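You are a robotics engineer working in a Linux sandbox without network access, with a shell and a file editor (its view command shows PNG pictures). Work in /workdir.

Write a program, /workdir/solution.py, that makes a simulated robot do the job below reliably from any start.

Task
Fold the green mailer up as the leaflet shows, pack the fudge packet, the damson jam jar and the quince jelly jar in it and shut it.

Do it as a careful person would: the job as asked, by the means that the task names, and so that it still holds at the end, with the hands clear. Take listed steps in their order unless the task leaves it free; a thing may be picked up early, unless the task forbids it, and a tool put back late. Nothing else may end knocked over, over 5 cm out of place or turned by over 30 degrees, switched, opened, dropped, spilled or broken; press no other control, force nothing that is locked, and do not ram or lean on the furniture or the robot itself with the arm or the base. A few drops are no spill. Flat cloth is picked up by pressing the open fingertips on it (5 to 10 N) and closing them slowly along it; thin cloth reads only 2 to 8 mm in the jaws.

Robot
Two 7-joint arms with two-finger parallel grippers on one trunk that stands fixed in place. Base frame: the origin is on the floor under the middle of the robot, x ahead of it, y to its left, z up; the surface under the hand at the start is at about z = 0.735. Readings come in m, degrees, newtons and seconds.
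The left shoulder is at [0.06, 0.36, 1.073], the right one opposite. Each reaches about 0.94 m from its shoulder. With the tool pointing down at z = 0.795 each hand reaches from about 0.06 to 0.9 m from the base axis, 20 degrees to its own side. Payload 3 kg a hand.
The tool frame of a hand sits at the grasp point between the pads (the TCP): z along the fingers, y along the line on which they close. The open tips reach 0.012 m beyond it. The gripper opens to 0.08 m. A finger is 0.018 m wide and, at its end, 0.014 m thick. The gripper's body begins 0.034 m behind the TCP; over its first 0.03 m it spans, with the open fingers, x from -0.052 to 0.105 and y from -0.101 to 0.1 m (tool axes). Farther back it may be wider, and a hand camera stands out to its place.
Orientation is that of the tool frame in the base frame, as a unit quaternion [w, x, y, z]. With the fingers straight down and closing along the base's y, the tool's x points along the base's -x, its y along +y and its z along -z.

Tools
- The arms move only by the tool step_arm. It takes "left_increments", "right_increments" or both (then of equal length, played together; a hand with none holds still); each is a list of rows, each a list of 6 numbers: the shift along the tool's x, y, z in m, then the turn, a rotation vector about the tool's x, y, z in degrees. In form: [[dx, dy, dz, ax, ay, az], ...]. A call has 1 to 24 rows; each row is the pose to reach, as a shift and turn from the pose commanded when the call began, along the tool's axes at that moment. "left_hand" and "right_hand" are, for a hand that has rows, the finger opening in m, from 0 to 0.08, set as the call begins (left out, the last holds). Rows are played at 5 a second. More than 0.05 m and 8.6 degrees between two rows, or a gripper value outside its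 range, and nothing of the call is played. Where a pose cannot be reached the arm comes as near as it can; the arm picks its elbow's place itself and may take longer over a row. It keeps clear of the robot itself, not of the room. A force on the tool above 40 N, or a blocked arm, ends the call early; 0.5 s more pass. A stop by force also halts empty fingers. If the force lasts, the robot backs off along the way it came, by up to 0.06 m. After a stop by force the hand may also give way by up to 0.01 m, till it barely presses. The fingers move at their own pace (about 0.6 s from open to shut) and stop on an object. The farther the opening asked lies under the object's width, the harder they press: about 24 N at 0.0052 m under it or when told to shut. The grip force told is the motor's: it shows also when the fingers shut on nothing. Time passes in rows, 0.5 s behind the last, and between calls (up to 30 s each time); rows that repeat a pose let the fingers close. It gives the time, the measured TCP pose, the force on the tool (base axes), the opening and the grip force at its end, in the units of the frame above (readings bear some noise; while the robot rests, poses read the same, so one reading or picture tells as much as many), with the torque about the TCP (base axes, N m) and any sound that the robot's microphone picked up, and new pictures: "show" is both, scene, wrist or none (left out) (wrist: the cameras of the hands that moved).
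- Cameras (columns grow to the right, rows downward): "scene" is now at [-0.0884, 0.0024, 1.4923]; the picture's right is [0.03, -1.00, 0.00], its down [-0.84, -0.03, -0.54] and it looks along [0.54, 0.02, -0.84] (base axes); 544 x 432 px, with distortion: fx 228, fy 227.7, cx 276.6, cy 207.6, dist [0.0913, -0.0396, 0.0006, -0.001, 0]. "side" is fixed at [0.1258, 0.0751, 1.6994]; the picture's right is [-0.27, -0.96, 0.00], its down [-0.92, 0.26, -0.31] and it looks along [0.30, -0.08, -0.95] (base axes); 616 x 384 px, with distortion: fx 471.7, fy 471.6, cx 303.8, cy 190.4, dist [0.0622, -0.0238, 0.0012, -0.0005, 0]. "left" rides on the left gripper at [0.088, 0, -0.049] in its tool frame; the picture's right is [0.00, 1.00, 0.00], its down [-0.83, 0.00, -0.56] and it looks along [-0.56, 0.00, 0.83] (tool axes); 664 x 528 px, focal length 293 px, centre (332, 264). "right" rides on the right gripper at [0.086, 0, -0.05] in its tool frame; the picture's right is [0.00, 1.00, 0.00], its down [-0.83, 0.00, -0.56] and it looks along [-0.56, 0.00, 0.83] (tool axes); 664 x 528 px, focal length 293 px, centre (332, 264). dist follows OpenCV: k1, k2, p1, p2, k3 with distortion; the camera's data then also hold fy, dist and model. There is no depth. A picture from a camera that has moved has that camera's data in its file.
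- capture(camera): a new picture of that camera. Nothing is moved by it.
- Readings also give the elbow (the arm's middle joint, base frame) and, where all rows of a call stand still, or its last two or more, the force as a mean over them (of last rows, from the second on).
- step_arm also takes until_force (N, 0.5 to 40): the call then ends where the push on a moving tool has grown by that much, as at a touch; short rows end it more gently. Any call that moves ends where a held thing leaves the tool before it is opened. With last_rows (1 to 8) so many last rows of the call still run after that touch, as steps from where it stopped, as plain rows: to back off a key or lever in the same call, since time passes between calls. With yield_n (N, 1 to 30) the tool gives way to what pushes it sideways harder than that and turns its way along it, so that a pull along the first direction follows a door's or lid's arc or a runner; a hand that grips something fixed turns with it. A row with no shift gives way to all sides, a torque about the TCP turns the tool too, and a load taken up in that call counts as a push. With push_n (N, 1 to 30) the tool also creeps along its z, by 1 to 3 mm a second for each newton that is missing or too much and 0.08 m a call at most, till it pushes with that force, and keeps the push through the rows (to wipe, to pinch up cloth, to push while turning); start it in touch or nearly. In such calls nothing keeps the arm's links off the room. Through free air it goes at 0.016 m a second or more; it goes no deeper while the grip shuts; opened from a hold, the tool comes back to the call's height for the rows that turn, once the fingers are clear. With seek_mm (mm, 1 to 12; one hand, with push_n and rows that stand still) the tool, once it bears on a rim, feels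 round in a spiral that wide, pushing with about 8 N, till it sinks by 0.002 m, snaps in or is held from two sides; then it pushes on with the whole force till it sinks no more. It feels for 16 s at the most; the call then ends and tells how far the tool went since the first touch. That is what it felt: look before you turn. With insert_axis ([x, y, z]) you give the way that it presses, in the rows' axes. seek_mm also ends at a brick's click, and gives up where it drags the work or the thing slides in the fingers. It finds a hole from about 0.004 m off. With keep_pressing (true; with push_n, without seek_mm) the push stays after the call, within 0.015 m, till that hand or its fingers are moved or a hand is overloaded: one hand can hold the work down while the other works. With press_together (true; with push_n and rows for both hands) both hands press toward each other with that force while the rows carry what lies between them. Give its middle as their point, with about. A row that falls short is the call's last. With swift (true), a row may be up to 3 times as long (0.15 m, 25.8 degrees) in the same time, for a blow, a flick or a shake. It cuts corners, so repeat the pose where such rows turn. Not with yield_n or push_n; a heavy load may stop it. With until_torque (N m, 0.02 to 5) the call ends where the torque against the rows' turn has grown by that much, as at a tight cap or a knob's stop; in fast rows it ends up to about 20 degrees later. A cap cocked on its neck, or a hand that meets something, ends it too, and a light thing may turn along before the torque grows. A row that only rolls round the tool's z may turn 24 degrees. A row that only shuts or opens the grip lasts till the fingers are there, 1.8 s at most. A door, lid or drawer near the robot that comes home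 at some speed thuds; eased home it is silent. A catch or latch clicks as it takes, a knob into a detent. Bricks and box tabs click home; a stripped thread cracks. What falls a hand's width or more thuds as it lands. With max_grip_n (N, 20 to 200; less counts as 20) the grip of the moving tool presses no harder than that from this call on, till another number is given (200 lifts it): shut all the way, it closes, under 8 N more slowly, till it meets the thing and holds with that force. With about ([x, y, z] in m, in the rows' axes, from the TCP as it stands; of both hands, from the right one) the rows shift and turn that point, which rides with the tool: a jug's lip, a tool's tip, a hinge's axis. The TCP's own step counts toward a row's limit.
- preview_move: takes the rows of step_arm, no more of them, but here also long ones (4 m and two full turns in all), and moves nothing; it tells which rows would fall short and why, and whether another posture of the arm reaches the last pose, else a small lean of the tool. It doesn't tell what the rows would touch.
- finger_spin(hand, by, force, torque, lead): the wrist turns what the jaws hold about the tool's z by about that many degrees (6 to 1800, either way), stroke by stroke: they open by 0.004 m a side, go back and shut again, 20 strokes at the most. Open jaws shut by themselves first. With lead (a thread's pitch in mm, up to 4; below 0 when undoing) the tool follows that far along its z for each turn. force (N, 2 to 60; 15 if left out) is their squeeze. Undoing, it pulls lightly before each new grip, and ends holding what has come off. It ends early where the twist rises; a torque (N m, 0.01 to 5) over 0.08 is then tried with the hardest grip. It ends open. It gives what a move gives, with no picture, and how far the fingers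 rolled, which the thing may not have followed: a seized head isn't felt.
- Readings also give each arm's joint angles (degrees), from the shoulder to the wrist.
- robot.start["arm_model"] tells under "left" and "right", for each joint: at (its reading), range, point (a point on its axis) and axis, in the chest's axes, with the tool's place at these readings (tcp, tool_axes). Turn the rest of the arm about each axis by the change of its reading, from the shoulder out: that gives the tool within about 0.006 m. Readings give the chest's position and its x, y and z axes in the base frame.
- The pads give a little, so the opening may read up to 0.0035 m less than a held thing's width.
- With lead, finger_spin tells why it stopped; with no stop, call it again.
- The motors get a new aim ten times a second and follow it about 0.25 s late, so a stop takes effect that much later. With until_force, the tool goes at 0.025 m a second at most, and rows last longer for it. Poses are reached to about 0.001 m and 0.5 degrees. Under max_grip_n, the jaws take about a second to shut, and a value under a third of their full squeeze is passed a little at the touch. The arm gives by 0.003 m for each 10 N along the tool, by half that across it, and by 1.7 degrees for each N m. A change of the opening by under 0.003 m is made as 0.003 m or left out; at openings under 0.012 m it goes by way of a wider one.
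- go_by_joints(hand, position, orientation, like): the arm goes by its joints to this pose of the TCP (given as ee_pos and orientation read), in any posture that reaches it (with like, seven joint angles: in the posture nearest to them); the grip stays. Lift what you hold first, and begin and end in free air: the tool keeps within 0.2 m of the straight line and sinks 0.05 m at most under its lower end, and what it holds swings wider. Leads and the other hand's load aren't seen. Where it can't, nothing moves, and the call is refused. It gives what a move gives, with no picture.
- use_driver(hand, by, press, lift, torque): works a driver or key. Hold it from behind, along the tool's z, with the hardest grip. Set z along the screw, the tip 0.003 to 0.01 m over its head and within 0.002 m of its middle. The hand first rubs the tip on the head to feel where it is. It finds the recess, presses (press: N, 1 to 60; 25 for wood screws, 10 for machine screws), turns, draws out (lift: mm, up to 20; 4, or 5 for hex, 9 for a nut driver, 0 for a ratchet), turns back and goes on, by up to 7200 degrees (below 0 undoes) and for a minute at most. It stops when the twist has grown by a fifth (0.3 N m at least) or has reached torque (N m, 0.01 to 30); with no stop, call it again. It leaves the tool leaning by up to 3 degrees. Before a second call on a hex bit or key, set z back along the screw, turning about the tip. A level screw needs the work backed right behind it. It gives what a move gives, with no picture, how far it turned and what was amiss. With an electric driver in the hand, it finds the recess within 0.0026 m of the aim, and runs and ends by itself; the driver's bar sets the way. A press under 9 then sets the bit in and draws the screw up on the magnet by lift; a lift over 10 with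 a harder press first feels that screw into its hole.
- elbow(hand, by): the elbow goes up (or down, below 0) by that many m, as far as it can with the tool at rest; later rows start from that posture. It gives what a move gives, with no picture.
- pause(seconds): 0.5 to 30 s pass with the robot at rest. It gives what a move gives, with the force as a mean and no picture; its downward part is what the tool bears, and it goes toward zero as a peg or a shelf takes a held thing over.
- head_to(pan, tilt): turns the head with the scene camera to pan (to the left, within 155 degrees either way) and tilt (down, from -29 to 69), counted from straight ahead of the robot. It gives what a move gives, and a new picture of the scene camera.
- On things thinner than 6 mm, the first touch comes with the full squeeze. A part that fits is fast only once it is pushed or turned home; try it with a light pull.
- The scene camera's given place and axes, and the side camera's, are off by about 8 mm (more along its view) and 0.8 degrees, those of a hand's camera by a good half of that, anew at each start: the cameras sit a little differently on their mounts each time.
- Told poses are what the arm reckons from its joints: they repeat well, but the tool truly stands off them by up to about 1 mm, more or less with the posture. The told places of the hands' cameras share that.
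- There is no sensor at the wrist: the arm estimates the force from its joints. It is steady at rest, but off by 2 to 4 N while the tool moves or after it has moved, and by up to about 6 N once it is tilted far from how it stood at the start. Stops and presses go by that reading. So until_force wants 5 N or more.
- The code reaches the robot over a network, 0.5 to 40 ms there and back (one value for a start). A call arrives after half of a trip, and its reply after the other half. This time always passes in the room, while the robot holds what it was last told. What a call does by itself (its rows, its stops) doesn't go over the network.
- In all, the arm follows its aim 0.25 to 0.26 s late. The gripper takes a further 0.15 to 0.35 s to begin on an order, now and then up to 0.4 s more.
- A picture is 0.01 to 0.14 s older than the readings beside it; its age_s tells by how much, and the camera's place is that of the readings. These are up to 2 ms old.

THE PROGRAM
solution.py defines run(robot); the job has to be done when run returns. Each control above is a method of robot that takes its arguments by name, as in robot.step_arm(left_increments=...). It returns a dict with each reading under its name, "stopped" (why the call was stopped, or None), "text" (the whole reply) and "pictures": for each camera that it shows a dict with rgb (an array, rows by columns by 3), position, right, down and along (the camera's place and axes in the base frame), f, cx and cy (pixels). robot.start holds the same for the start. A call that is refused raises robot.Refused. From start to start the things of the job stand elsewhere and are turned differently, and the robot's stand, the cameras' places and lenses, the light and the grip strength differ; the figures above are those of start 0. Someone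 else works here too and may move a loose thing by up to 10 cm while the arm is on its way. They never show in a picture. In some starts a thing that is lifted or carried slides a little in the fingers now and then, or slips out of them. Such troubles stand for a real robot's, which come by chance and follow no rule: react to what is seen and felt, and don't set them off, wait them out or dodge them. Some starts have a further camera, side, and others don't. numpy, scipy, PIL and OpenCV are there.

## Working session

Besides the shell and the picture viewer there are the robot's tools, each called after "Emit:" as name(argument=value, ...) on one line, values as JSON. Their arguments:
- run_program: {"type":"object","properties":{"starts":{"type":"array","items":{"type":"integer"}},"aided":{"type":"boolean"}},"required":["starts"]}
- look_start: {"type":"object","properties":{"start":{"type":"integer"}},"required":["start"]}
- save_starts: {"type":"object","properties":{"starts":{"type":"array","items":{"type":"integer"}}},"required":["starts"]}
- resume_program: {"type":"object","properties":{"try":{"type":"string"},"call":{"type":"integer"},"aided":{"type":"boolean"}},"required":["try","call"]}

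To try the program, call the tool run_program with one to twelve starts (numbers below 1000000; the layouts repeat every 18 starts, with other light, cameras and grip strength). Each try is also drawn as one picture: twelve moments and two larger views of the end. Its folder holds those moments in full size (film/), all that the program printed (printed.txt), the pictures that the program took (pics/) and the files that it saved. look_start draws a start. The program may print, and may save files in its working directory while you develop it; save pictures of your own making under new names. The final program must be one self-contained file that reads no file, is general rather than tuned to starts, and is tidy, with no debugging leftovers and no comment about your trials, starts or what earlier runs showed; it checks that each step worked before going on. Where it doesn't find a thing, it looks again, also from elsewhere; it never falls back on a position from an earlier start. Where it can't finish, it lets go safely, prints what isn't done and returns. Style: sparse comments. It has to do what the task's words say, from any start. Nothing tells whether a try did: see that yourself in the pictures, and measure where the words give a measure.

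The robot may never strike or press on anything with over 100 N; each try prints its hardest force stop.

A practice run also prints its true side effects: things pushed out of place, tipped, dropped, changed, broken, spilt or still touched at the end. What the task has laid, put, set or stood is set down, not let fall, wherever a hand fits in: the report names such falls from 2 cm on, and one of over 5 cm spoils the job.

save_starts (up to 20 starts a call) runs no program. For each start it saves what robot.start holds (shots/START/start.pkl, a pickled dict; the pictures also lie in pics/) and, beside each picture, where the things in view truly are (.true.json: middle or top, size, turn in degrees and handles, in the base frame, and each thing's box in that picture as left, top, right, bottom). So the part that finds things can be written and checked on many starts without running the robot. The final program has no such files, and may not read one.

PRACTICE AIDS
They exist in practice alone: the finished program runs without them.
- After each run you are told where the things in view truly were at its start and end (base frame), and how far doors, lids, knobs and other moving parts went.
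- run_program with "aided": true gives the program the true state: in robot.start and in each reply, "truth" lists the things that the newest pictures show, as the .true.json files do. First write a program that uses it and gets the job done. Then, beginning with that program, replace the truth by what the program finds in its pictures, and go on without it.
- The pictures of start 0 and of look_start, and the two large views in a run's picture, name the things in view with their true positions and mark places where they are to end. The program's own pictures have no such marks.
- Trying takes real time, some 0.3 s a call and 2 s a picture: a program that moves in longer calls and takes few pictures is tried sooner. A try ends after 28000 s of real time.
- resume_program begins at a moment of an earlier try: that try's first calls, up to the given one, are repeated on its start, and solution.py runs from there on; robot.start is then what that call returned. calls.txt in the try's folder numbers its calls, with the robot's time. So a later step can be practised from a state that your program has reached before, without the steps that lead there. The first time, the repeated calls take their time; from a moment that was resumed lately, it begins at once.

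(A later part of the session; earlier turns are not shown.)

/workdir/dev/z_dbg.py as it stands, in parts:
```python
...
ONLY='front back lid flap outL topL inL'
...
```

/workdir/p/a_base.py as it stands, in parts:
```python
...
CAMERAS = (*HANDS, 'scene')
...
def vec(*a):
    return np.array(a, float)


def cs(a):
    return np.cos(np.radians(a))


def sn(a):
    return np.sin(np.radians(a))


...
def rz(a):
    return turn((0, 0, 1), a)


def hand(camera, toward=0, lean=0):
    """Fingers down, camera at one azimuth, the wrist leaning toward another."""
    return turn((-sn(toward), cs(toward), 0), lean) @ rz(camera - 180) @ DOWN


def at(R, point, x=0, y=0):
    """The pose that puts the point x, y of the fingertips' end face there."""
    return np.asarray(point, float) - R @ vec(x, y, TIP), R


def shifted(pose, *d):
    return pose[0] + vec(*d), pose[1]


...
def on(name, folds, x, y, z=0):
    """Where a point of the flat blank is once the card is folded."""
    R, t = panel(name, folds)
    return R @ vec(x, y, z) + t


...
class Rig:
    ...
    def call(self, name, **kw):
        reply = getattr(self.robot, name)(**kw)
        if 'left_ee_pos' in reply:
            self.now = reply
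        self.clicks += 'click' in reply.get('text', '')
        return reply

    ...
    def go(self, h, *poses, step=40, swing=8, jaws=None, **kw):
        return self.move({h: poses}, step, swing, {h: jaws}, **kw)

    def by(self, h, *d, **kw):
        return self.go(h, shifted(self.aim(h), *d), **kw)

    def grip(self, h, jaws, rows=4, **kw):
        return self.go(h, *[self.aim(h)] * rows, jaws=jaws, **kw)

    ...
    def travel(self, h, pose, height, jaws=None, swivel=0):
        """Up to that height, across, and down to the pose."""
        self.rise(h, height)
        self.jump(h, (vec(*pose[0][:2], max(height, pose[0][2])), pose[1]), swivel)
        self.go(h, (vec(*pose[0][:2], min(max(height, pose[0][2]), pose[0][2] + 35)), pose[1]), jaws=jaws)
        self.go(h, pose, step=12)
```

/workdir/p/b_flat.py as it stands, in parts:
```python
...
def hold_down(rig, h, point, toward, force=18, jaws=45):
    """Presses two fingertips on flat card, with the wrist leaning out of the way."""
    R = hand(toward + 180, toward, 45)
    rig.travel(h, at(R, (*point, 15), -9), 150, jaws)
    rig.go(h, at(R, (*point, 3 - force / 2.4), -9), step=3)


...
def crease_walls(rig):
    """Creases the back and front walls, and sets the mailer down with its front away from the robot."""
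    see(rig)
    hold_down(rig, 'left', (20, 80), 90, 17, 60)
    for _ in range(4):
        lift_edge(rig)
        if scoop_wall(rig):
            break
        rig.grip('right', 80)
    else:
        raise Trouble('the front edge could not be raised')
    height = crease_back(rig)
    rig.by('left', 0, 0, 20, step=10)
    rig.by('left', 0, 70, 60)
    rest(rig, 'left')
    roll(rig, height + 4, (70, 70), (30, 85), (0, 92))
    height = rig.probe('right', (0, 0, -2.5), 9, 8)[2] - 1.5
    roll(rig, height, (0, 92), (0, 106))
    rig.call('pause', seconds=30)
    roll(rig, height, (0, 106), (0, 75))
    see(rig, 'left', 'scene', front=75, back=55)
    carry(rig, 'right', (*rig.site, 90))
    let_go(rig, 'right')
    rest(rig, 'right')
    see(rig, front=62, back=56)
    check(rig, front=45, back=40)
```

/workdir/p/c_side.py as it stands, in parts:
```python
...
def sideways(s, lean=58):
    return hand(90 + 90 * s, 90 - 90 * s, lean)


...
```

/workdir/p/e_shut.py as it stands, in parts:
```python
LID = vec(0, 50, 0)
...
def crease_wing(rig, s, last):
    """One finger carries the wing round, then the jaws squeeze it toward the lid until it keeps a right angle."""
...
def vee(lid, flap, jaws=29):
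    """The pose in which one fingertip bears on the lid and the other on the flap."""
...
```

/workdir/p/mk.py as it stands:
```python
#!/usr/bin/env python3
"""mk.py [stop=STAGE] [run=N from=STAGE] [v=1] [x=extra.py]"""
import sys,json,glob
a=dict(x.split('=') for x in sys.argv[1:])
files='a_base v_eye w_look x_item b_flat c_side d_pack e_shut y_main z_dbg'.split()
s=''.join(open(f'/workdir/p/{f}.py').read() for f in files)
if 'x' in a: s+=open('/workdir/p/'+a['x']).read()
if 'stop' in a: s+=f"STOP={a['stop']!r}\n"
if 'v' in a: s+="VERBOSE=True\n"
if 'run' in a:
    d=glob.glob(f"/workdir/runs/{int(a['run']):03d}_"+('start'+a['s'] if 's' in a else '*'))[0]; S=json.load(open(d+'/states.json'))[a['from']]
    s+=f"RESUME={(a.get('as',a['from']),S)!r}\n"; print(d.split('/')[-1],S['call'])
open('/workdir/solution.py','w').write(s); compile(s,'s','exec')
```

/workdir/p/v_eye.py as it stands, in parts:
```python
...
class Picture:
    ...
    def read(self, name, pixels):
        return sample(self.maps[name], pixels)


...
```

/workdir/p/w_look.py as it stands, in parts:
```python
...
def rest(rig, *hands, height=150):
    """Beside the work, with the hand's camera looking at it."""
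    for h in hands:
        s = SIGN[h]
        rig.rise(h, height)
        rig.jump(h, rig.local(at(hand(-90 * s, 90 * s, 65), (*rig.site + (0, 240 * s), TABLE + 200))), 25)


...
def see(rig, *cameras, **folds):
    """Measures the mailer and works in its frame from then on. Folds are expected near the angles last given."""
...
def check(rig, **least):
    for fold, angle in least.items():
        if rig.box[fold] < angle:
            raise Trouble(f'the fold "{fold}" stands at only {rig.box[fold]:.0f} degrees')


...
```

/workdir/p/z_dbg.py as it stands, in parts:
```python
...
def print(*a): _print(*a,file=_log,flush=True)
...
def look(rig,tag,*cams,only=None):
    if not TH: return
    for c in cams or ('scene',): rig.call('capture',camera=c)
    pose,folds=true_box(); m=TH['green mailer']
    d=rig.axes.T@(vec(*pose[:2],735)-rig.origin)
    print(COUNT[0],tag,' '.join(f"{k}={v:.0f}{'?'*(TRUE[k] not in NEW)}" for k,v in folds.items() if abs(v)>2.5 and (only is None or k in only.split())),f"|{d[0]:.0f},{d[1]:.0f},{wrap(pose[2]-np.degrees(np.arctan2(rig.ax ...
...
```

```bash
cd /workdir/p; cat e_shut.py y_main.py z_dbg.py; cat sm.sh; ls /workdir/runs | tail -20
```

```text
LID = vec(0, 50, 0)


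def above(s, lean=0):
    return rx(lean) @ hand(90 - 90 * s, 90 - 90 * s, 10)


def hold_flap(rig, s):
    h = WORKER[s]
    rig.travel(h, at(above(s), LID + (0, 0, 185)), 250, 40, 25)
    pinch(rig, h)


def swing(R, hinge, outward, a, jaws, gap=0):
    """The pose in which the front finger has carried a tab round its hinge by that angle."""
    along, normal = outward * cs(a) - vec(0, sn(a), 0), outward * sn(a) + vec(0, cs(a), 0)
    return at(R, hinge + 38 * along + normal * (1.5 + gap + 7 * abs(cs(a))) + vec(0, jaws / 2 + 7, 0))


def crease_wing(rig, s, last):
    """One finger carries the wing round, then the jaws squeeze it toward the lid until it keeps a right angle."""
    h, R, hinge, outward = WORKER[s], sideways(s, 86), LID + (s * 79.6, 0, 112), vec(s, 0, 0)
    start = swing(R, hinge, outward, 0, 60, 14)
    rig.travel(h, shifted(start, s * 50, 0, 0), 200, 60, 25)
    rig.go(h, start, *[swing(R, hinge, outward, a, 60) for a in range(10, 121, 10)], step=8)
    rig.go(h, at(R, hinge + (-28 * s, -5, 0)), step=5)
    for jaws in (44, 30, 20, 10, 0):
        if jaws >= last:
            rig.go(h, *[at(R, hinge + (-28 * s, max(jaws / 2 - 35, min(2 - jaws / 2, -1.5)), 0))] * 3, jaws=jaws, step=5)


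def leave_wing(rig, s):
    rig.grip(WORKER[s], 60)
    rig.by(WORKER[s], s * 90, 0, 0, step=15)
    rest(rig, WORKER[s])


def vee(lid, flap, jaws=29):
    """The pose in which one fingertip bears on the lid and the other on the flap."""
    R, folds = above(-1, .85 * lid), {'back': 89.5, 'lid': lid, 'flap': flap}
    ridge, across = on('lid', folds, 15, 206.6), R[:, 1] * np.sign(R[1, 1])
    normals = -np.array([panel(k, folds)[0][1:, 2] for k in ('lid', 'flap')])
    yz = np.linalg.solve(normals, 1.5 - jaws / 2 * (normals @ across[1:]) * (1, -1))
    return at(R, ridge + (0, *yz))


def crease_wings(rig):
    see(rig)
    hold_flap(rig, 1)
    crease_wing(rig, -1, 20)
    rig.call('pause', seconds=10)
    leave_wing(rig, -1)
    rig.grip('left', 40)
    rig.by('left', 0, 0, 60)
    rest(rig, 'left')
    see(rig, wingL=88)
    check(rig, wingL=75)
    hold_flap(rig, -1)
    crease_wing(rig, 1, 0)


def crease_flap(rig):
    """A finger carries the flap round, and the open jaws then hold it against the lid."""
    h, R, hinge, up = 'right', above(-1), LID + (15, 0, 159), vec(0, 0, 1)
    rig.grip(h, 60)
    rig.by(h, 0, 0, 45, step=15)
    start = swing(R, hinge, up, 0, 60, 12)
    rig.go(h, shifted(start, 0, 0, 35), start, step=15)
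    rig.go(h, *[swing(R, hinge, up, a, 60) for a in range(10, 111, 10)], step=8)
    rig.go(h, *[vee(-1, 112)] * 4, jaws=29, step=5)
    leave_wing(rig, 1)


def tuck(rig):
    """While the left hand pins the box, the right steers the flap in behind the front wall. Tells whether the lid went home."""
    def press(lid, lean):
        R = above(-1, lean)
        return at(R, on('lid', {'back': 89.5, 'lid': lid}, 15, 189, -1.5), y=14.5 * np.sign(R[1, 1]))

    R = sideways(1, 75)
    rig.jump('left', at(R, (220, 0, 150)), 25)
    rig.go('left', at(R, (120, -5, 95)), at(R, (86, -5, 83)), jaws=44, step=12)
    rig.probe('left', (0, 0, -2), 10, 9)
    rig.go('right', *[vee(lid, 114) for lid in np.linspace(6, 60, 20)], step=6)
    look(rig,'L60','right','scene',only=ONLY)  #D
    home = rig.go('right', press(63, 45), press(67, 30), press(72, 15), press(80, 8), press(86, 3), step=3, swing=5, strict=False)
    if home:
        bear(rig, 'right', 18)
        home = rig.pose('right')[0][2] < press(86, 3)[0][2] - 2
        print('pressed', rig.pose('right')[0][2] - press(86, 3)[0][2], home)  #D
    if home:
        rig.call('pause', seconds=30)
    rig.by('right', 0, 0, 70, step=10)
    rig.by('left', 40, 0, 40)
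    rest(rig, *HANDS)
    return home


def see_lid(rig):
    """Measures the lid, which is either down or has sprung up again."""
    def guess(lid, flap):
        rig.box.update(lid=lid, flap=flap)
        return fit(pictures, rig.box, dict(x=15, y=15, yaw=8, lid=10, flap=10)), dict(rig.box)

    pictures = snap(rig)
    quality, best = max(guess(90, 90), guess(68, 78), key=lambda g: g[0])
    rig.box.update(best)
    error(rig, f'lid {quality:.2f}')  #D
    if quality < .6:
        raise Trouble('the mailer does not look as it should')
    rig.frame(best['x'], best['y'], best['yaw'])
    return best['lid']


def shut(rig):
    see(rig, 'left', 'scene', wingR=100, flap=110)
    check(rig, wingR=75, flap=95)
    if not tuck(rig) or see_lid(rig) < 80:
        raise Trouble('the lid does not stay down')


def give_up(rig):
    """Sets down what is held, opens both hands and takes them clear."""
    rig.goal = {h: rig.measured(h) for h in HANDS}
    for h in HANDS:
        try:
            if rig.load == h:
                rig.by(h, 0, 0, 20 - rig.aim(h)[0][2], step=5, until_force=9, strict=False)
            rig.grip(h, min(80, rig.opening(h) + 25), strict=False)
            p, R = rig.aim(h)
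            rig.go(h, (p - 60 * R[:, 2], R), step=10, strict=False)
            rest(rig, h)
        except (Trouble, rig.robot.Refused) as trouble:
            print(f'The {h} hand could not be taken clear: {trouble}')


STEPS = (('lay the blank ready', (clear_table, slide_blank)),
         ('fold the front and back walls', (crease_walls,)),
         ('fold the ears and side walls', (prepare_sides,)),
         ('lock the side walls', (hook_left, latch_left, hook_right, latch_right)),
         ('pack the fudge and the jars', (pack,)),
         ('shut the lid', (crease_wings, crease_flap, shut)))


def run(robot):
    rig = Rig(robot)
    for i, (_, stages) in enumerate(STEPS):
        try:
            for stage in stages:
                stage(rig)
        except (Trouble, robot.Refused) as trouble:
            give_up(rig)
            print(f'Stopped: {trouble}. Not done:', '; '.join(name for name, _ in STEPS[i:]))
            return
    print('The mailer is folded, packed and shut.')

import json, time as _time, traceback
TRUE={'base':'green mailer','front':'front wall','back':'back wall','lid':'lid','flap':'tuck flap'}
for n,w in(('L','left'),('R','right')):
    for k,v in(('fear','front ear'),('bear','back ear'),('out','outer wall'),('top','wall top'),('in','inner wall'),('wing','lid wing')): TRUE[k+n]=w+' '+v
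MID={'base':(0,0),'front':(0,-80),'back':(0,80.6),'lid':(0,159.4)}
for n,s in(('L',-1),('R',1)):
    for k,v in(('fear',(108.8,-79)),('bear',(108.8,79)),('out',(122.4,0)),('top',(157.3,0)),('in',(191.3,0)),('wing',(102.5,159.1))): MID[k+n]=(s*v[0],v[1])
TH,NEW,COUNT,LOG,STATES={},{},[0],{},{}
_call=Rig.call; _print=print; _log=open('log.txt','w'); ROOM=[999,0]
def print(*a): _print(*a,file=_log,flush=True)
def _counted(self,name,**kw):
    COUNT[0]+=1; r=_call(self,name,**kw)
    ROOM[:]=min(ROOM,[round(min(999,self.room('right',vec(*self.now['right_joint angles']))-(self.wall<-900)*0)),COUNT[0]])
    if name=='capture':
        LOG[COUNT[0]]=r.get('truth') or []
        for x in LOG[COUNT[0]]: k=x['name'].replace('green mailer ',''); TH[k]=NEW[k]=x
    else: NEW.clear()
    return r
Rig.call=_counted
def extra(t): return ' | '.join(l for l in t.split('\n') if l and not l.startswith(('time','left_','right_','chest','head','left joints','right joints','stops so','truth')))
def trace(rig,reply):
    if 'as was asked' in (reply['stopped'] or ''): return
    print('  MSG',COUNT[0],extra(reply['text'])[:200]); say(rig,'  ',*HANDS)
def say(rig,tag,*hs):
    for h in hs: print(f"{tag} {h[0]} p={rig.pose(h)[0].round().astype(int)} F={rig.force(h).round().astype(int)} o={rig.opening(h):.0f} q={np.round(rig.now[h+'_joint angles']).astype(int)}".replace('  ',' '))
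def true_box(TH=TH,new=NEW):
    folds={k:TH[v]['now'] for k,v in TRUE.items() if 'now' in TH.get(v,{})}
    def fresh(k): return k=='base' or (TRUE[k] in new and fresh(HINGES[k][0]))
    ks=[k for k in MID if TRUE[k] in new and fresh(k)]
    m=TH.get('green mailer')
    if m is None: return None,folds
    if len(ks)<2: return (m['centre'][0]*1000,m['centre'][1]*1000,m['yaw']),folds
    P=np.array([on(k,folds,*MID[k])[:2] for k in ks]); Q=np.array([new[TRUE[k]]['centre'][:2] for k in ks])*1000
    a=(P-P.mean(0))@[1,1j]; b=(Q-Q.mean(0))@[1,1j]; yaw=np.degrees(np.angle((b*a.conj()).sum()))
    pose=(*(Q.mean(0)-rz(yaw)[:2,:2]@P.mean(0)),yaw)
    for w,e in(('back','bear'),('front','fear')):
        for k in(e+'L',e+'R'):
            if TRUE[w] not in new and TRUE[k] in new:
                c=rz(-yaw)@(vec(*new[TRUE[k]]['centre'])*1000-vec(*pose[:2],735))
                folds[w]=min(np.arange(0,120,.5),key=lambda a:np.linalg.norm(on(k,{**folds,w:a},*MID[k])-c)); TH[TRUE[w]]={'now':folds[w]}
    return pose,folds
def error(rig,tag,item=None):
    if not TH:
        t=rig.box if item is None else item
        return print(COUNT[0],tag,t.name[:6],' '.join(f'{k}={v:.0f}' for k,v in t.items() if abs(v)>4 and k!='z'))
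    if item is not None:
        x=TH.get(item.name)
        if x: print(COUNT[0],tag,item.name[:6],f"at {item['x']:.0f},{item['y']:.0f} err {item['x']-1000*x['centre'][0]:.1f},{item['y']-1000*x['centre'][1]:.1f}",f"{wrap(item['yaw']-x['yaw'],180):.1f}"*(item.period>10),f"tilt{x['tilt']}"*(x['tilt']>0))
        return
    pose,folds=true_box(); b=rig.box; d=rz(-pose[2])@vec(b['x']-pose[0],b['y']-pose[1],0)
    print(COUNT[0],tag,f"at {pose[0]:.0f},{pose[1]:.0f},{pose[2]:.0f} err {d[0]:.1f},{d[1]:.1f},{wrap(b['yaw']-pose[2]):.1f}",' '.join(f"{k}={v:.0f}{'?'*(TRUE[k] not in NEW)}"+f"({b[k]-v:+.0f})"*int(abs(b[k]-v)>3) for k,v in folds.items() if abs(v)>4 or abs(b[k]-v)>4),f"t{TH['green mailer']['tilt']}"*(TH['green mailer']['tilt']>0))
def look(rig,tag,*cams,only=None):
    if not TH: return
    for c in cams or ('scene',): rig.call('capture',camera=c)
    pose,folds=true_box(); m=TH['green mailer']
    d=rig.axes.T@(vec(*pose[:2],735)-rig.origin)
    print(COUNT[0],tag,' '.join(f"{k}={v:.0f}{'?'*(TRUE[k] not in NEW)}" for k,v in folds.items() if abs(v)>2.5 and (only is None or k in only.split())),f"|{d[0]:.0f},{d[1]:.0f},{wrap(pose[2]-np.degrees(np.arctan2(rig.axes[1,0],rig.axes[0,0]))):.1f}",f"t{m['tilt']}"*(m['tilt']>0))
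def gf(rig,h): return f"g={rig.now[h+'_grip_force']:.1f}"+' CLICK'*('click' in rig.heard)
VERBOSE=False; ONLY='back lid flap wingL wingR'
def st(rig,s,t):
    A=WORKER[s]; e=END[s]
    F=rig.force(A).round(); M=(rig.axes.T@rig.now[A+'_moment']).round(2); g=gf(rig,A); tail=f"{g} op{rig.opening(A):.1f} {rig.pose(A)[0].round()} {F} {M}"
    if not TH or not VERBOSE: return print(COUNT[0],t,tail)
    for c in CAMERAS: rig.call('capture',camera=c)
    pose,f=true_box(); f={**dict.fromkeys(TRUE,np.nan),**f}; o=f['out'+e]; t2=o+f['top'+e]; i=t2+f['in'+e]
    d=rig.axes.T@(vec(*pose[:2],735)-rig.origin)
    q=lambda k:'?'*(TRUE[k] not in NEW)
    print(COUNT[0],t,f"f{f['front']:.0f}{q('front')} b{f['back']:.0f}{q('back')} l{f['lid']:.0f} o{o:.1f}{q('out'+e)} t{f['top'+e]:.1f}{q('top'+e)} tab{q('in'+e)}={90.83+63.02*cs(o)+6.78*cs(t2)+63.9*cs(i):.2f},{1.5+63.02*sn(o)+6.78*sn(t2)+63.9*sn(i):.1f}",tail,f"box{d[0]:.0f},{d[1]:.0f},{wrap(pose[2]-np.degrees(np.arctan2(rig.axes[1,0],rig.axes[0,0]))):.1f}",'T%s'%TH['green mailer']['tilt'])
def mark(rig,name):
    STATES[name]=dict(call=COUNT[0],mounts={k:v.tolist() for k,v in rig.mounts.items()},things=[{k:float(v) for k,v in t.items()} for t in (rig.box,*rig.items)],
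        origin=rig.origin.tolist(),axes=rig.axes.tolist(),site=list(map(float,rig.site)),folds=dict(rig.folds),more={k:float(v) for k,v in vars(rig).items() if isinstance(v,(float,int))},aided=bool(TH))
    print('@',COUNT[0],name,f"t={rig.now['time']:.0f}",'room',ROOM); ROOM[0]=999
def restore(rig,S):
    COUNT[0]=S['call']; rig.origin,rig.axes,rig.site=np.array(S['origin']),np.array(S['axes']),np.array(S['site']); vars(rig).update(S['more']); rig.folds=S.get('folds',dict(front=62,back=56))
    for k,v in S['mounts'].items(): rig.mounts[k][:]=v
    for t,v in zip((rig.box,*rig.items),S['things']): t.update(v)
    for x in rig.robot.start.get('truth') or (): TH[x['name'].replace('green mailer ','')]=x
RESUME=STOP=None
STAGES=[f for _,fs in STEPS for f in fs]
def run(robot):
    rig=Rig(robot); names=[f.__name__ for f in STAGES]; first=0
    if RESUME: restore(rig,RESUME[1]); first=names.index(RESUME[0])
    try:
        for f in STAGES[first:]:
            if f.__name__==STOP: break
            mark(rig,f.__name__); f(rig)
        else: print('DONE'); _print('DONE')
        mark(rig,STOP or 'end')
    except Exception as e:
        for p in print,_print: p('FAILED',COUNT[0],repr(e),[f'{x.name}:{x.lineno}' for x in traceback.extract_tb(e.__traceback__)][1:])
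    json.dump(STATES,open('states.json','w')); json.dump(LOG,open('truth.json','w'))
#!/bin/bash
# sm.sh RUN : short summary of the logs
for d in /workdir/runs/$1_*; do echo "== $(basename $d) $(grep -h '^wall\|^site' $d/log.txt | cut -c1-40| tr '\n' ' ') room $(grep -o 'room \[[-0-9]*, [0-9]*' $d/log.txt | tr -d '[,' | sort -k2 -n | head -1) rolls $(grep -c ' roll[0-9]' $d/log.txt) shuts $(grep -c ' shut g' $d/log.txt) minq $(grep -o 'see 0\.[0-9]*' $d/log.txt | sort | head -1)"; grep -h 'MSG\|missed\|lost\|unseen\|POSTURE\|REFUSED\|False\|FAILED\|^pressed' $d/log.txt | cut -c1-${2:-170}; done
148_start2
149_start22
149_start24
149_start25
149_start26
149_start29
149_start32
150_start32
151_start32
152_start32
153_start32
154_start22
155_start27
155_start28
155_start30
155_start31
155_start33
155_start34
155_start35
155_start43
```

```bash
cd /workdir; ls runs/155_start30 runs/155_start30/film; ls dev | head -50; cat runs/155_start30/log.txt | cut -c1-220 | head -80
```

```text
runs/155_start30:
calls.txt
film
film.png
log.txt
pics
printed.txt
solution.py
states.json
truth.json

runs/155_start30/film:
00_0s.png
01_61s.png
02_96s.png
03_148s.png
04_200s.png
05_316s.png
06_425s.png
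07_565s.png
08_656s.png
09_781s.png
10_841s.png
11_943s.png
a_base.py
b_flat.py
c_side.py
d_pack.py
e1.py
e10.py
e11.py
e12.py
e2.py
e3.py
e4.py
e5.py
e6.py
e7.py
e8.py
e9.py
e_shut.py
geo.py
kin.py
last.sh
lay.py
lib0.py
lib1.py
m1.py
m10.py
m2.py
m3.py
m4.py
m5.py
m6.py
m7.py
m8.py
m9.py
mk.sh
rect.py
t1.py
t10.py
t11.py
t2.py
t3.py
t4.py
t5.py
t6.py
t7.py
t8.py
t9.py
top.py
tv1.py
v_eye.py
vis.py
@ 0 clear_table t=0 room [999, 0]
wall -640.0
17 survey 0.94 green  x=546 y=34 yaw=119
site 480 [470.  10.]
21 take 105 0.81 damson x=482 y=434
23 take 60 0.76 damson x=481 y=434
38 take 105 0.84 fudge  x=486 y=-325 yaw=70
40 take 60 0.87 fudge  x=486 y=-324 yaw=70
57 take 105 0.88 quince x=572 y=272
59 take 60 0.90 quince x=572 y=272
@ 70 slide_blank t=128 room [141, 48]
73 see 0.91 green  x=546 y=34 yaw=119
86 see 0.91 green  x=521 y=-10 yaw=64
99 see 0.91 green  x=506 y=-24 yaw=35
112 see 0.87 green  x=486 y=-31 yaw=5
125 see 0.86 green  x=481 y=-30
@ 125 crease_walls t=200 room [154, 71]
128 see 0.85 green  x=481 y=-30
  MSG 149 stopped in row 2 (left hand): the force on the tool passed its limit at 51 N (the readings are from after the stop); the commanded pose is now the measured one
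  l p=[21 84 18] F=[-2 0 4] o=60 q=[ 26 34  2 126 98 38 28]
  r p=[ 41 -50 96] F=[0 0 0] o=80 q=[ 31 22  0 130  5 27 25]
187 see 0.90 green  x=483 y=-29 front=75 back=59
195 see 0.93 green  x=471 y=11 yaw=90 front=62 back=58
@ 195 prepare_sides t=359 room [155, 126]
203 see 0.95 green  x=471 y=11 yaw=90 front=62 back=57
224 see 0.90 green  x=470 y=9 yaw=91 front=61 back=48 fearR=81 bearR=80 outR=60 inR=7
236 see 0.91 green  x=470 y=8 yaw=91 front=62 back=48 fearR=80 bearR=78 outR=59 topR=5 inR=5
257 see 0.88 green  x=469 y=10 yaw=90 front=62 back=48 fearL=82 bearL=80 outL=60 inL=6 fearR=80 bearR=76 outR=59
@ 257 hook_left t=508 room [154, 234]
272 palm g=0.2 op64.2 [-86.  -7.  42.] [-1.  2. 15.] [-0.53 -0.95  0.08]
284 lid g=0.2 op64.2 [-86.  -9.  43.] [-0. -4. 13.] [-0.2  -0.78 -0.35]
285 shut g=24.1 op12.0 [-86.  -8.  43.] [-1. -1. 15.] [-0.51 -1.12 -0.12]
286 square g=24.1 op9.2 [-88.  -7.  42.] [-3.  1. 14.] [-0.23  0.09 -0.39]
@ 286 latch_left t=560 room [154, 258]
289 roll3 g=23.8 op9.4 [-88. -10.  42.] [-6. -2. 19.] [-0.73 -0.03 -0.3 ]
291 roll6 g=23.9 op10.3 [-87. -10.  41.] [-5.  0. 27.] [-0.95 -0.1  -0.31]
292 roll9 g=23.8 op11.3 [-87. -10.  41.] [-5. -3. 23.] [-0.76 -0.21 -0.35]
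296 roll12 g=23.8 op12.2 [-85. -10.  40.] [-4. -2. 27.] [-0.74 -0.48 -0.28]
297 roll14 g=23.9 op13.1 [-85. -10.  40.] [-0. -1. 25.] [-0.83 -0.14 -0.1 ]
300 roll7 g=24.1 op11.5 [-85. -11.  40.] [-1. -1. 30.] [-1.24  0.03 -0.17]
302 roll0 g=23.7 op10.8 [-86. -11.  41.] [-1. -1. 30.] [-1.02  0.15 -0.29]
304 roll3 g=23.8 op10.3 [-85. -11.  40.] [-1. -2. 27.] [-0.93 -0.13 -0.45]
305 roll6 g=24.2 CLICK op10.6 [-86. -11.  40.] [-2. -2. 25.] [-0.81 -0.09 -0.21]
318 seat g=0.0 op23.5 [-83. -12.  39.] [-4.  5. 28.] [-0.81  0.11 -0.11]
325 see 0.90 green  x=472 y=14 yaw=88 front=88 back=90 fearL=90 bearL=90 outL=90 topL=90 inL=90 fearR=72 bearR=72 outR=57 inR=6
@ 325 hook_right t=622 room [155, 322]
335 hooked g=0.2 op64.2 [87. -6. 45.] [-1.  0.  1.] [-0.15  0.05  0.02]
336 shut g=24.0 op9.4 [86. -6. 47.] [-3.  1.  0.] [-0.42  0.39 -0.28]
@ 336 latch_right t=649 room [212, 326]
355 seat g=0.1 op23.7 [84. -8. 39.] [ 3.  8. 28.] [-1.04 -0.01 -0.01]
362 see 0.92 green  x=473 y=13 yaw=87 front=90 back=89 fearL=90 bearL=90 outL=90 topL=90 inL=90 fearR=90 bearR=90 outR=90 topR=90 inR=90
@ 362 pack t=683 room [155, 345]
366 take 105 0.88 fudge  x=557 y=-320
368 take 60 0.89 fudge  x=555 y=-320
378 see 0.93 green  x=473 y=12 yaw=87 front=90 back=89 fearL=90 bearL=90 outL=90 topL=90 inL=90 fearR=90 bearR=90 outR=90 topR=90 inR=90
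down True r p=[-35 -2 37] F=[ 1 -1 0] o=47 q=[ 14  38  24 114  -9  50 -133]
391 take 105 0.78 quince x=577 y=479
393 take 60 0.82 quince x=575 y=480
401 see 0.94 green  x=473 y=11 yaw=87 front=90 back=90 fearL=90 bearL=90 outL=90 topL=90 inL=90 fearR=90 bearR=90 outR=90 topR=90 inR=90
down True l p=[ 0 14 44] F=[ 0 1 -2] o=48 q=[ 14  37  24 116  -3  49 -144]
414 take 105 0.68 damson x=459 y=478
416 take 60 0.84 damson x=457 y=477
424 see 0.95 green  x=472 y=11 yaw=88 front=90 back=90 fearL=90 bearL=90 outL=90 topL=90 inL=90 fearR=90 bearR=90 outR=90 topR=90 inR=90
down True l p=[ 34 -20 44] F=[0 0 0] o=48 q=[ 10  38  24 113  -5  51 -147]
@ 433 crease_wings t=798 room [123, 371]
436 see 0.92 green  x=473 y=13 yaw=87 front=90 back=89 fearL=90 bearL=90 outL=90 topL=90 inL=90 fearR=90 bearR=90 outR=90 topR=90 inR=90
460 see 0.93 green  x=470 y=12 yaw=88 front=90 back=91 fearL=90 bearL=90 outL=90 topL=90 inL=90 wingL=92 fearR=90 bearR=90 outR=90 topR=90 inR=90
@ 475 crease_flap t=864 room [117, 444]
@ 484 shut t=880 room [244, 477]
486 see 0.91 green  x=462 y=11 yaw=85 front=90 back=88 lid=5 flap=105 fearL=90 bearL=90 outL=90 topL=90 inL=90 wingL=82 fearR=90 bearR=90 outR=90 topR=90 inR=90 wingR=102
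pressed -8.77199089018714 True
513 lid 0.88 green  x=464 y=12 yaw=85 front=90 back=88 lid=90 flap=90 fearL=90 bearL=90 outL=90 topL=90 inL=90 wingL=82 fearR=90 bearR=90 outR=90 topR=90 inR=90 wingR=102
DONE
@ 513 end t=942 room [154, 510]
```

View /workdir/runs/155_start30/film.png

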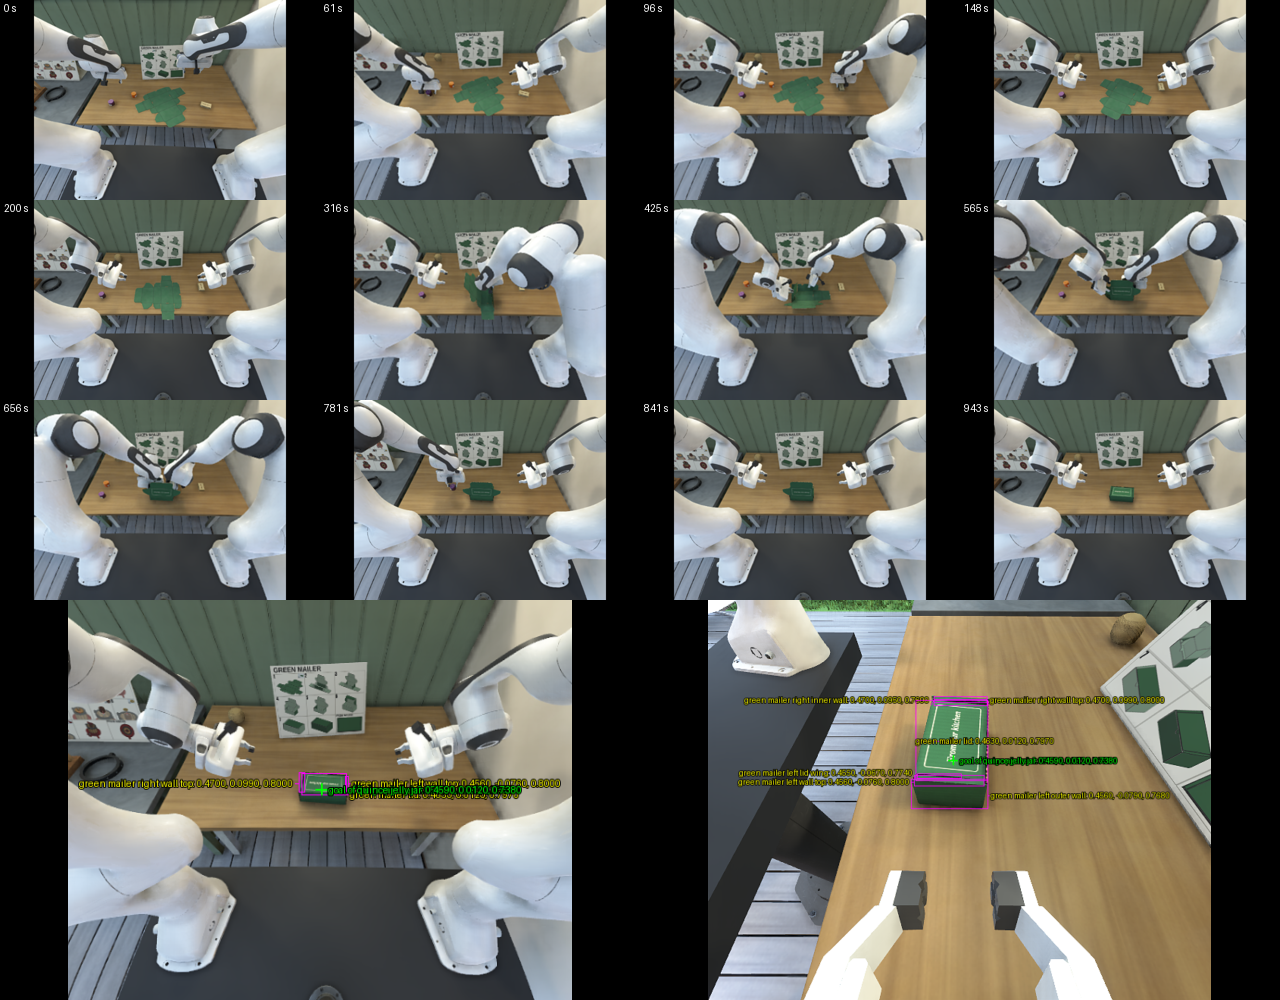

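```bash
cd /workdir; cat runs/155_start30/printed.txt | head; sed -n 138,156p runs/155_start30/calls.txt | cut -c1-260; ls runs/155_start30/pics | head -30; ls pics; grep -n MSG -A2 runs/155_*/log.txt | cut -c1-200; sed -n 195,202p runs/155_start31/calls.txt | cut -c1-200
```

```text
DONE
138 214.6 s step_arm
139 215.3 s step_arm
140 216.0 s step_arm
141 216.7 s step_arm
142 217.4 s step_arm
143 218.1 s step_arm
144 218.8 s step_arm
145 219.5 s step_arm
146 220.2 s step_arm
147 220.9 s step_arm
148 225.2 s step_arm
149 226.1 s step_arm
150 227.2 s step_arm
151 229.5 s step_arm
152 230.8 s step_arm
153 236.1 s step_arm
154 238.2 s step_arm
155 240.8 s go_by_joints
156 241.5 s step_arm
000_left.json
000_left.png
000_right.json
000_right.png
000_scene.json
000_scene.png
000_side.json
000_side.png
001_scene.json
001_scene.png
004_scene.json
004_scene.png
005_scene.json
005_scene.png
007_left.json
007_left.png
010_left.json
010_left.png
013_left.json
013_left.png
015_right.json
015_right.png
018_right.json
018_right.png
020_right.json
020_right.png
025_left.json
025_left.png
027_left.json
027_left.png
runs/155_start30/log.txt:19:  MSG 149 stopped in row 2 (left hand): the force on the tool passed its limit at 51 N (the readings are from after the stop); the commanded pose is now the measured one
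runs/155_start30/log.txt-20-  l p=[21 84 18] F=[-2 0 4] o=60 q=[ 26 34  2 126 98 38 28]
runs/155_start30/log.txt-21-  r p=[ 41 -50 96] F=[0 0 0] o=80 q=[ 31 22  0 130  5 27 25]
--
runs/155_start31/log.txt:22:  MSG 199 stopped in row 16 (left hand): the force on the tool passed its limit at 40 N (the readings are from after the stop); the commanded pose is now the measured one
runs/155_start31/log.txt-23-  l p=[115  1 63] F=[0 1 2] o=8 q=[ 12 25  3 139 94 54 19]
runs/155_start31/log.txt-24-  r p=[-58 -71 43] F=[1 0 2] o=3 q=[ 2 42 24 109 24 49 -80]
--
runs/155_start33/log.txt:51:  MSG 354 stopped in row 4 (right hand): the held thing left the tool; the commanded pose is now the measured one
runs/155_start33/log.txt-52-  l p=[252 21 205] F=[0 0 0] o=50 q=[-27  4 18 146 69 72 32]
runs/155_start33/log.txt-53-  r p=[-322 -104  53] F=[-1 -1 1] o=37 q=[ -20  32  23 120 -14  51 -166]
195 377.1 s step_arm
196 378.7 s step_arm
197 380.0 s step_arm
198 382.1 s step_arm
199 385.6 s step_arm
200 387.6 s step_arm
201 413.1 s pause
202 415.0 s step_arm
```

```bash
cd /workdir/p; cat > /tmp/cl.py <<'E'
import numpy as np
exec(open('/workdir/p/a_base.py').read()); 
from scipy.optimize import minimize
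def pad(lean, y, z): return at(hand(180, -90, lean), (40, y, z), y=-40)
body=np.array([(x,y,z) for y in(-100,100) for x,z in((-20,-34),(20,-34),(-32,-92),(32,-92))],float)
cam=np.array([(x,y,z) for y in(-16,16) for x,z in((40,-36),(105,-34),(105,-64),(40,-92))],float)
def sep(A,B):
    d=np.random.RandomState(0).randn(20000,3); d/=np.linalg.norm(d,axis=1)[:,None]
    return ((A@d.T).min(0)-(B@d.T).max(0)).max()
for y0,x0,lean in (80,20,45),(98,20,45),(102,20,50),(102,10,50):
    p,R=at(hand(270,90,lean),(x0,y0,0),-9); L=cam@R.T+p; out=[]
    for a in (10,20,25,30,36,42,48):
        r=156; q,Q=pad(3,49-r*cs(a),r*sn(a)); out.append(round(sep(body@Q.T+q,L)))
    print(y0,x0,lean,out)
E
python3 /tmp/cl.py
python3 - <<'E'
import re
s=open('/workdir/p/b_flat.py').read()
s=s.replace("hold_down(rig, 'left', (20, 80), 90, 17, 60)","hold_down(rig, 'left', (20, 102), 90, 17, 60)")
open('/workdir/p/b_flat.py','w').write(s)
s=open('/workdir/p/e_shut.py').read()
open('/workdir/dev/e_shut_155.py','w').write(s)
s=s.replace('''def crease_wing(rig, s, last):''','''def crease_wing(rig, s):''')
s=s.replace('''    for jaws in (44, 30, 20, 10, 0):
        if jaws >= last:
            rig.go(h, *[at(R, hinge + (-28 * s, max(jaws / 2 - 35, min(2 - jaws / 2, -1.5)), 0))] * 3, jaws=jaws, step=5)
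''','''    for jaws in 44, 30, 20:
        rig.go(h, *[at(R, hinge + (-28 * s, min(jaws / 2 - 35, 2 - jaws / 2) if 0 else max(jaws / 2 - 35, 2 - jaws / 2), 0))] * 3, jaws=jaws, step=5)
    rig.call('pause', seconds=10)
'''.replace("min(jaws / 2 - 35, 2 - jaws / 2) if 0 else ",""))
s=s.replace('''    crease_wing(rig, -1, 20)
    rig.call('pause', seconds=10)
''','''    crease_wing(rig, -1)
''').replace("crease_wing(rig, 1, 0)","crease_wing(rig, 1)")
s=s.replace('''    rig.grip(h, 60)
    rig.by(h, 0, 0, 45, step=15)
    start =''','''    # So near its hinge the wing is stiff enough to hold the lid up.
    stop = at(sideways(1, 86), LID + (69, -5, 134))
    rig.go('left', shifted(stop, 0, -3, 0), step=6)
    rig.go('left', *[stop] * 3, jaws=14)
    look(rig,'stop',*CAMERAS,only=ONLY)  #D
    rig.grip(h, 60)
    rig.by(h, 0, 0, 45, step=15)
    start =''')
s=s.replace('''    rig.go(h, *[vee(-1, 112)] * 4, jaws=29, step=5)
''','''    look(rig,'swung',*CAMERAS,only=ONLY)  #D
    rig.go(h, *[vee(-1, 112)] * 4, jaws=29, step=5)
    look(rig,'vee',*CAMERAS,only=ONLY)  #D
''')
open('/workdir/p/e_shut.py','w').write(s)
E
./mk.py run=155 s=30 from=crease_wings
```

```text
80 20 45 [1, -8, -5, -1, 10, 22, 33]
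98 20 45 [19, 10, 8, 12, 15, 23, 34]
102 20 50 [33, 24, 19, 19, 24, 27, 34]
102 10 50 [33, 25, 19, 19, 24, 27, 34]
155_start30 433
```

Emit:
resume_program(try="155_start30", call=433, aided=true)

```text
start 30: the program ran to its end; ended at 955 s after 90 calls; force stops 1, the hardest at 51 N; side effects: none; picture: runs/156_start30/film.png
truly, at the start (base frame, m): green mailer middle [0.546, 0.035, 0.736], turned 119.0 degrees; fudge packet middle [0.486, -0.326, 0.744], turned 70.0 degrees; green mailer inside top [0.543, 0.033, 0.738], turned 119.0 degrees; damson jam jar middle [0.48, 0.433, 0.755], turned -137.0 degrees; quince jelly jar middle [0.571, 0.271, 0.755], turned 5.0 degrees; green mailer right inner wall middle [0.452, 0.201, 0.736], turned to -0.0 degrees (shut 90.0, open 0.0); green mailer right wall top middle [0.469, 0.172, 0.736], turned to -0.0 degrees (shut 90.0, open 0.0); green mailer right front ear middle [0.561, 0.168, 0.736], turned to -0.0 degrees (shut 90.0, open 0.0); green mailer left back ear middle [0.531, -0.099, 0.736], turned to 0.0 degrees (shut 90.0, open 0.0); green mailer right outer wall middle [0.486, 0.141, 0.736], turned to -0.0 degrees (shut 90.0, open 0.0); green mailer left lid wing middle [0.458, -0.133, 0.736], turned to 0.0 degrees (shut 90.0, open 0.0); green mailer left wall top middle [0.623, -0.102, 0.736], turned to -0.0 degrees (shut 90.0, open 0.0); green mailer left inner wall middle [0.64, -0.132, 0.736], turned to -0.0 degrees (shut 90.0, open 0.0); green mailer left outer wall middle [0.606, -0.072, 0.736], turned to -0.0 degrees (shut 90.0, open 0.0); green mailer back wall middle [0.476, -0.005, 0.736], turned to -0.0 degrees (shut 90.0, open 0.0); green mailer lid middle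 [0.407, -0.044, 0.736], turned to -0.0 degrees (shut 90.0, open 0.0)
truly, at the end (base frame, m): green mailer middle [0.467, 0.004, 0.736], turned 108.0 degrees; fudge packet middle [0.478, -0.04, 0.747], turned 19.0 degrees; green mailer inside top [0.463, 0.003, 0.738], turned 108.0 degrees; damson jam jar middle [0.476, 0.041, 0.758], turned -166.0 degrees; quince jelly jar middle [0.447, -0.004, 0.758], turned 24.0 degrees; green mailer left wall top middle [0.494, -0.079, 0.8], turned to 89.5 degrees (shut 90.0, open 0.0); green mailer left lid wing middle [0.496, -0.07, 0.808], turned to 89.0 degrees (shut 90.0, open 0.0); green mailer right lid wing middle [0.446, 0.082, 0.808], turned to 88.7 degrees (shut 90.0, open 0.0); green mailer right wall top middle [0.44, 0.088, 0.799], turned to 90.5 degrees (shut 90.0, open 0.0); green mailer left back ear middle [0.469, -0.087, 0.766], turned to 89.4 degrees (shut 90.0, open 0.0); green mailer left outer wall middle [0.495, -0.082, 0.768], turned to 89.6 degrees (shut 90.0, open 0.0); green mailer left inner wall middle [0.493, -0.075, 0.769], turned to 89.9 degrees (shut 90.0, open 0.0); green mailer right front ear middle [0.466, 0.096, 0.767], turned to 89.5 degrees (shut 90.0, open 0.0); green mailer right outer wall middle [0.439, 0.091, 0.768], turned to 89.6 degrees (shut 90.0, open 0.0); green mailer right inner wall middle [0.441, 0.084, 0.769], turned to 88.9 degrees (shut 90.0, open 0.0); green mailer left front ear middle [0.521, -0.07, 0.767], turned to 89.4 degrees (shut 90.0, open 0.0)
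truly, parts that move: green mailer right inner wall turns from 90 (shut) to 0 (open) degrees: -0 at the start, -0 to 110.6 on the way, 88.9 at the end; green mailer right wall top turns from 90 (shut) to 0 (open) degrees: -0 at the start, -0.3 to 99.1 on the way, 90.5 at the end; green mailer right front ear turns from 90 (shut) to 0 (open) degrees: -0 at the start, -0 to 155.4 on the way, 89.5 at the end; green mailer left back ear turns from 90 (shut) to 0 (open) degrees: 0 at the start, 0 to 133.8 on the way, 89.4 at the end; green mailer right outer wall turns from 90 (shut) to 0 (open) degrees: -0 at the start, -0 to 112.6 on the way, 89.6 at the end; green mailer left lid wing turns from 90 (shut) to 0 (open) degrees: 0 at the start, -0.3 to 151 on the way, 89 at the end; green mailer left wall top turns from 90 (shut) to 0 (open) degrees: -0 at the start, -0 to 89.6 on the way, 89.5 at the end; green mailer left inner wall turns from 90 (shut) to 0 (open) degrees: -0 at the start, -0 to 116.9 on the way, 89.9 at the end
FAILED 523 Trouble('the lid does not stay down') ['shut:1282']
```

```bash
cd /workdir; cat $(ls -d runs/* | tail -1)/log.txt | sed 's/[a-z]*[LR]=9[01]?* //g' | cut -c1-220
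```

```text
@ 433 crease_wings t=798 room [999, 0]
436 see 0.93 at 474,12,88 err 0.4,0.4,-0.3 fearL=89 fearR=89 bearR=89 inR=89 back=89? front=89? 
460 see 0.92 at 471,12,88 err 0.2,0.6,-0.0 front=90? back=90? fearL=89 wingL=89 fearR=89 bearR=89 inR=89 
@ 474 crease_flap t=873 room [116, 444]
479 stop back=90 wingL=89 wingR=137 |-0,1,0.1 
486 swung back=91 lid=36 flap=3 wingL=89 wingR=95 |-9,13,19.4 
490 vee back=91 lid=31 wingL=89 |-9,6,20.8 
@ 494 shut t=892 room [244, 481]
496 see 0.65 at 466,4,107 err -0.0,0.5,-0.1 front=90 back=91(-7) lid=30(-25) flap=2(+108) fearL=89? wingL=89(-3) fearR=89 bearR=89 inR=89 wingR=89(+11) 
507 L60 back=90 lid=86 flap=4 wingL=89? wingR=89 |-0,-0,0.1 
pressed -2.6719908901872316 True
523 lid 0.67 at 467,4,108 err 0.3,0.0,-0.6 front=90? back=92?(-7) lid=86?(-21) flap=4?(+85) fearL=89 bearL=89 wingL=89(-3) inR=89 wingR=89(+11) 
FAILED 523 Trouble('the lid does not stay down') ['shut:1282']
```

```bash
cd /workdir/p; cp ../dev/e_shut_155.py e_shut.py; python3 - <<'E'
s=open('/workdir/p/e_shut.py').read()
s=s.replace('''def tuck(rig):''','''def ease_wing(rig, to):
    """The wing that was pinched flat keeps more than a right angle, so a pad draws its tip outward again."""
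    R, now = rz(-40) @ sideways(1, 86), rig.box['wingR']

    def pose(a, reach=11, gap=0):
        return at(R, on('wingR', {**rig.box, 'wingR': a}, 133, 163) + rz(-40) @ vec(-reach, 30 - gap, 0))

    rig.travel('left', pose(now, -45, 12), 170, 60, 25)
    rig.go('left', pose(now, 11, 12), *map(pose, np.linspace(now, to, 9)), step=8)
    look(rig,'eased',*CAMERAS,only=ONLY)  #D
    rig.go('left', *map(pose, np.linspace(to, 85, 4)), pose(90, 11, 12), pose(90, -45, 12), step=12)
    rest(rig, 'left')


def tuck(rig):''')
s=s.replace('''    check(rig, wingR=75, flap=95)
''','''    for to in 42, 32:
        if rig.box['wingR'] > 96:
            ease_wing(rig, to)
            see(rig, 'left', 'scene', wingR=93)
    check(rig, wingR=75, flap=95)
''')
open('/workdir/p/e_shut.py','w').write(s)
E
./mk.py run=155 s=30 from=crease_wings
```

```text
155_start30 433
```

Emit:
resume_program(try="155_start30", call=433, aided=true)

```text
start 30: the program ran to its end; ended at 959 s after 94 calls; force stops 0; side effects: none; picture: runs/157_start30/film.png
truly, at the start (base frame, m): green mailer middle [0.546, 0.035, 0.736], turned 119.0 degrees; fudge packet middle [0.486, -0.326, 0.744], turned 70.0 degrees; green mailer inside top [0.543, 0.033, 0.738], turned 119.0 degrees; damson jam jar middle [0.48, 0.433, 0.755], turned -137.0 degrees; quince jelly jar middle [0.571, 0.271, 0.755], turned 5.0 degrees; green mailer right inner wall middle [0.452, 0.201, 0.736], turned to -0.0 degrees (shut 90.0, open 0.0); green mailer right wall top middle [0.469, 0.172, 0.736], turned to -0.0 degrees (shut 90.0, open 0.0); green mailer right front ear middle [0.561, 0.168, 0.736], turned to -0.0 degrees (shut 90.0, open 0.0); green mailer left back ear middle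 [0.531, -0.099, 0.736], turned to 0.0 degrees (shut 90.0, open 0.0); green mailer right outer wall middle [0.486, 0.141, 0.736], turned to -0.0 degrees (shut 90.0, open 0.0); green mailer left lid wing middle [0.458, -0.133, 0.736], turned to 0.0 degrees (shut 90.0, open 0.0); green mailer left wall top middle [0.623, -0.102, 0.736], turned to -0.0 degrees (shut 90.0, open 0.0); green mailer left inner wall middle [0.64, -0.132, 0.736], turned to -0.0 degrees (shut 90.0, open 0.0); green mailer left outer wall middle [0.606, -0.072, 0.736], turned to -0.0 degrees (shut 90.0, open 0.0); green mailer back wall middle [0.476, -0.005, 0.736], turned to -0.0 degrees (shut 90.0, open 0.0); green mailer lid middle [0.407, -0.044, 0.736], turned to -0.0 degrees (shut 90.0, open 0.0)
truly, at the end (base frame, m): green mailer middle [0.463, 0.011, 0.736], turned 86.0 degrees; fudge packet middle [0.461, -0.031, 0.747], turned -2.0 degrees; green mailer inside top [0.459, 0.012, 0.738], turned 86.0 degrees; quince jelly jar middle [0.446, 0.013, 0.758], turned 2.0 degrees; green mailer right wall top middle [0.468, 0.099, 0.799], turned to 94.9 degrees (shut 90.0, open 0.0); green mailer left wall top middle [0.457, -0.076, 0.8], turned to 89.4 degrees (shut 90.0, open 0.0); green mailer right outer wall middle [0.469, 0.102, 0.768], turned to 89.6 degrees (shut 90.0, open 0.0); green mailer right lid wing middle [0.466, 0.092, 0.774], turned to 88.2 degrees (shut 90.0, open 0.0); green mailer left outer wall middle [0.457, -0.079, 0.768], turned to 89.6 degrees (shut 90.0, open 0.0); green mailer right inner wall middle [0.468, 0.096, 0.768], turned to 85.3 degrees (shut 90.0, open 0.0); green mailer left lid wing middle [0.456, -0.067, 0.774], turned to 90.7 degrees (shut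 90.0, open 0.0); green mailer left inner wall middle [0.457, -0.072, 0.769], turned to 90.0 degrees (shut 90.0, open 0.0); green mailer lid middle [0.462, 0.011, 0.797], turned to 91.5 degrees (shut 90.0, open 0.0); green mailer back wall middle [0.414, 0.015, 0.768], turned to 91.2 degrees (shut 90.0, open 0.0); green mailer front wall middle [0.512, 0.008, 0.768], turned to 89.2 degrees (shut 90.0, open 0.0); green mailer tuck flap middle [0.509, 0.008, 0.767], turned to 88.1 degrees (shut 90.0, open 0.0)
truly, parts that move: green mailer right inner wall turns from 90 (shut) to 0 (open) degrees: -0 at the start, -0 to 89.2 on the way, 85.3 at the end; green mailer right wall top turns from 90 (shut) to 0 (open) degrees: -0 at the start, -0 to 95 on the way, 94.9 at the end; green mailer right front ear turns from 90 (shut) to 0 (open) degrees: -0 at the start, -0 to 89.4 on the way, 89.4 at the end; green mailer left back ear turns from 90 (shut) to 0 (open) degrees: 0 at the start, 0 to 89.4 on the way, 89.4 at the end; green mailer right outer wall turns from 90 (shut) to 0 (open) degrees: -0 at the start, -0 to 89.6 on the way, 89.6 at the end; green mailer left lid wing turns from 90 (shut) to 0 (open) degrees: 0 at the start, -0.3 to 152.2 on the way, 90.7 at the end; green mailer left wall top turns from 90 (shut) to 0 (open) degrees: -0 at the start, -0 to 89.6 on the way, 89.4 at the end; green mailer left inner wall turns from 90 (shut) to 0 (open) degrees: -0 at the start, -0 to 90 on the way, 90 at the end
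DONE
```

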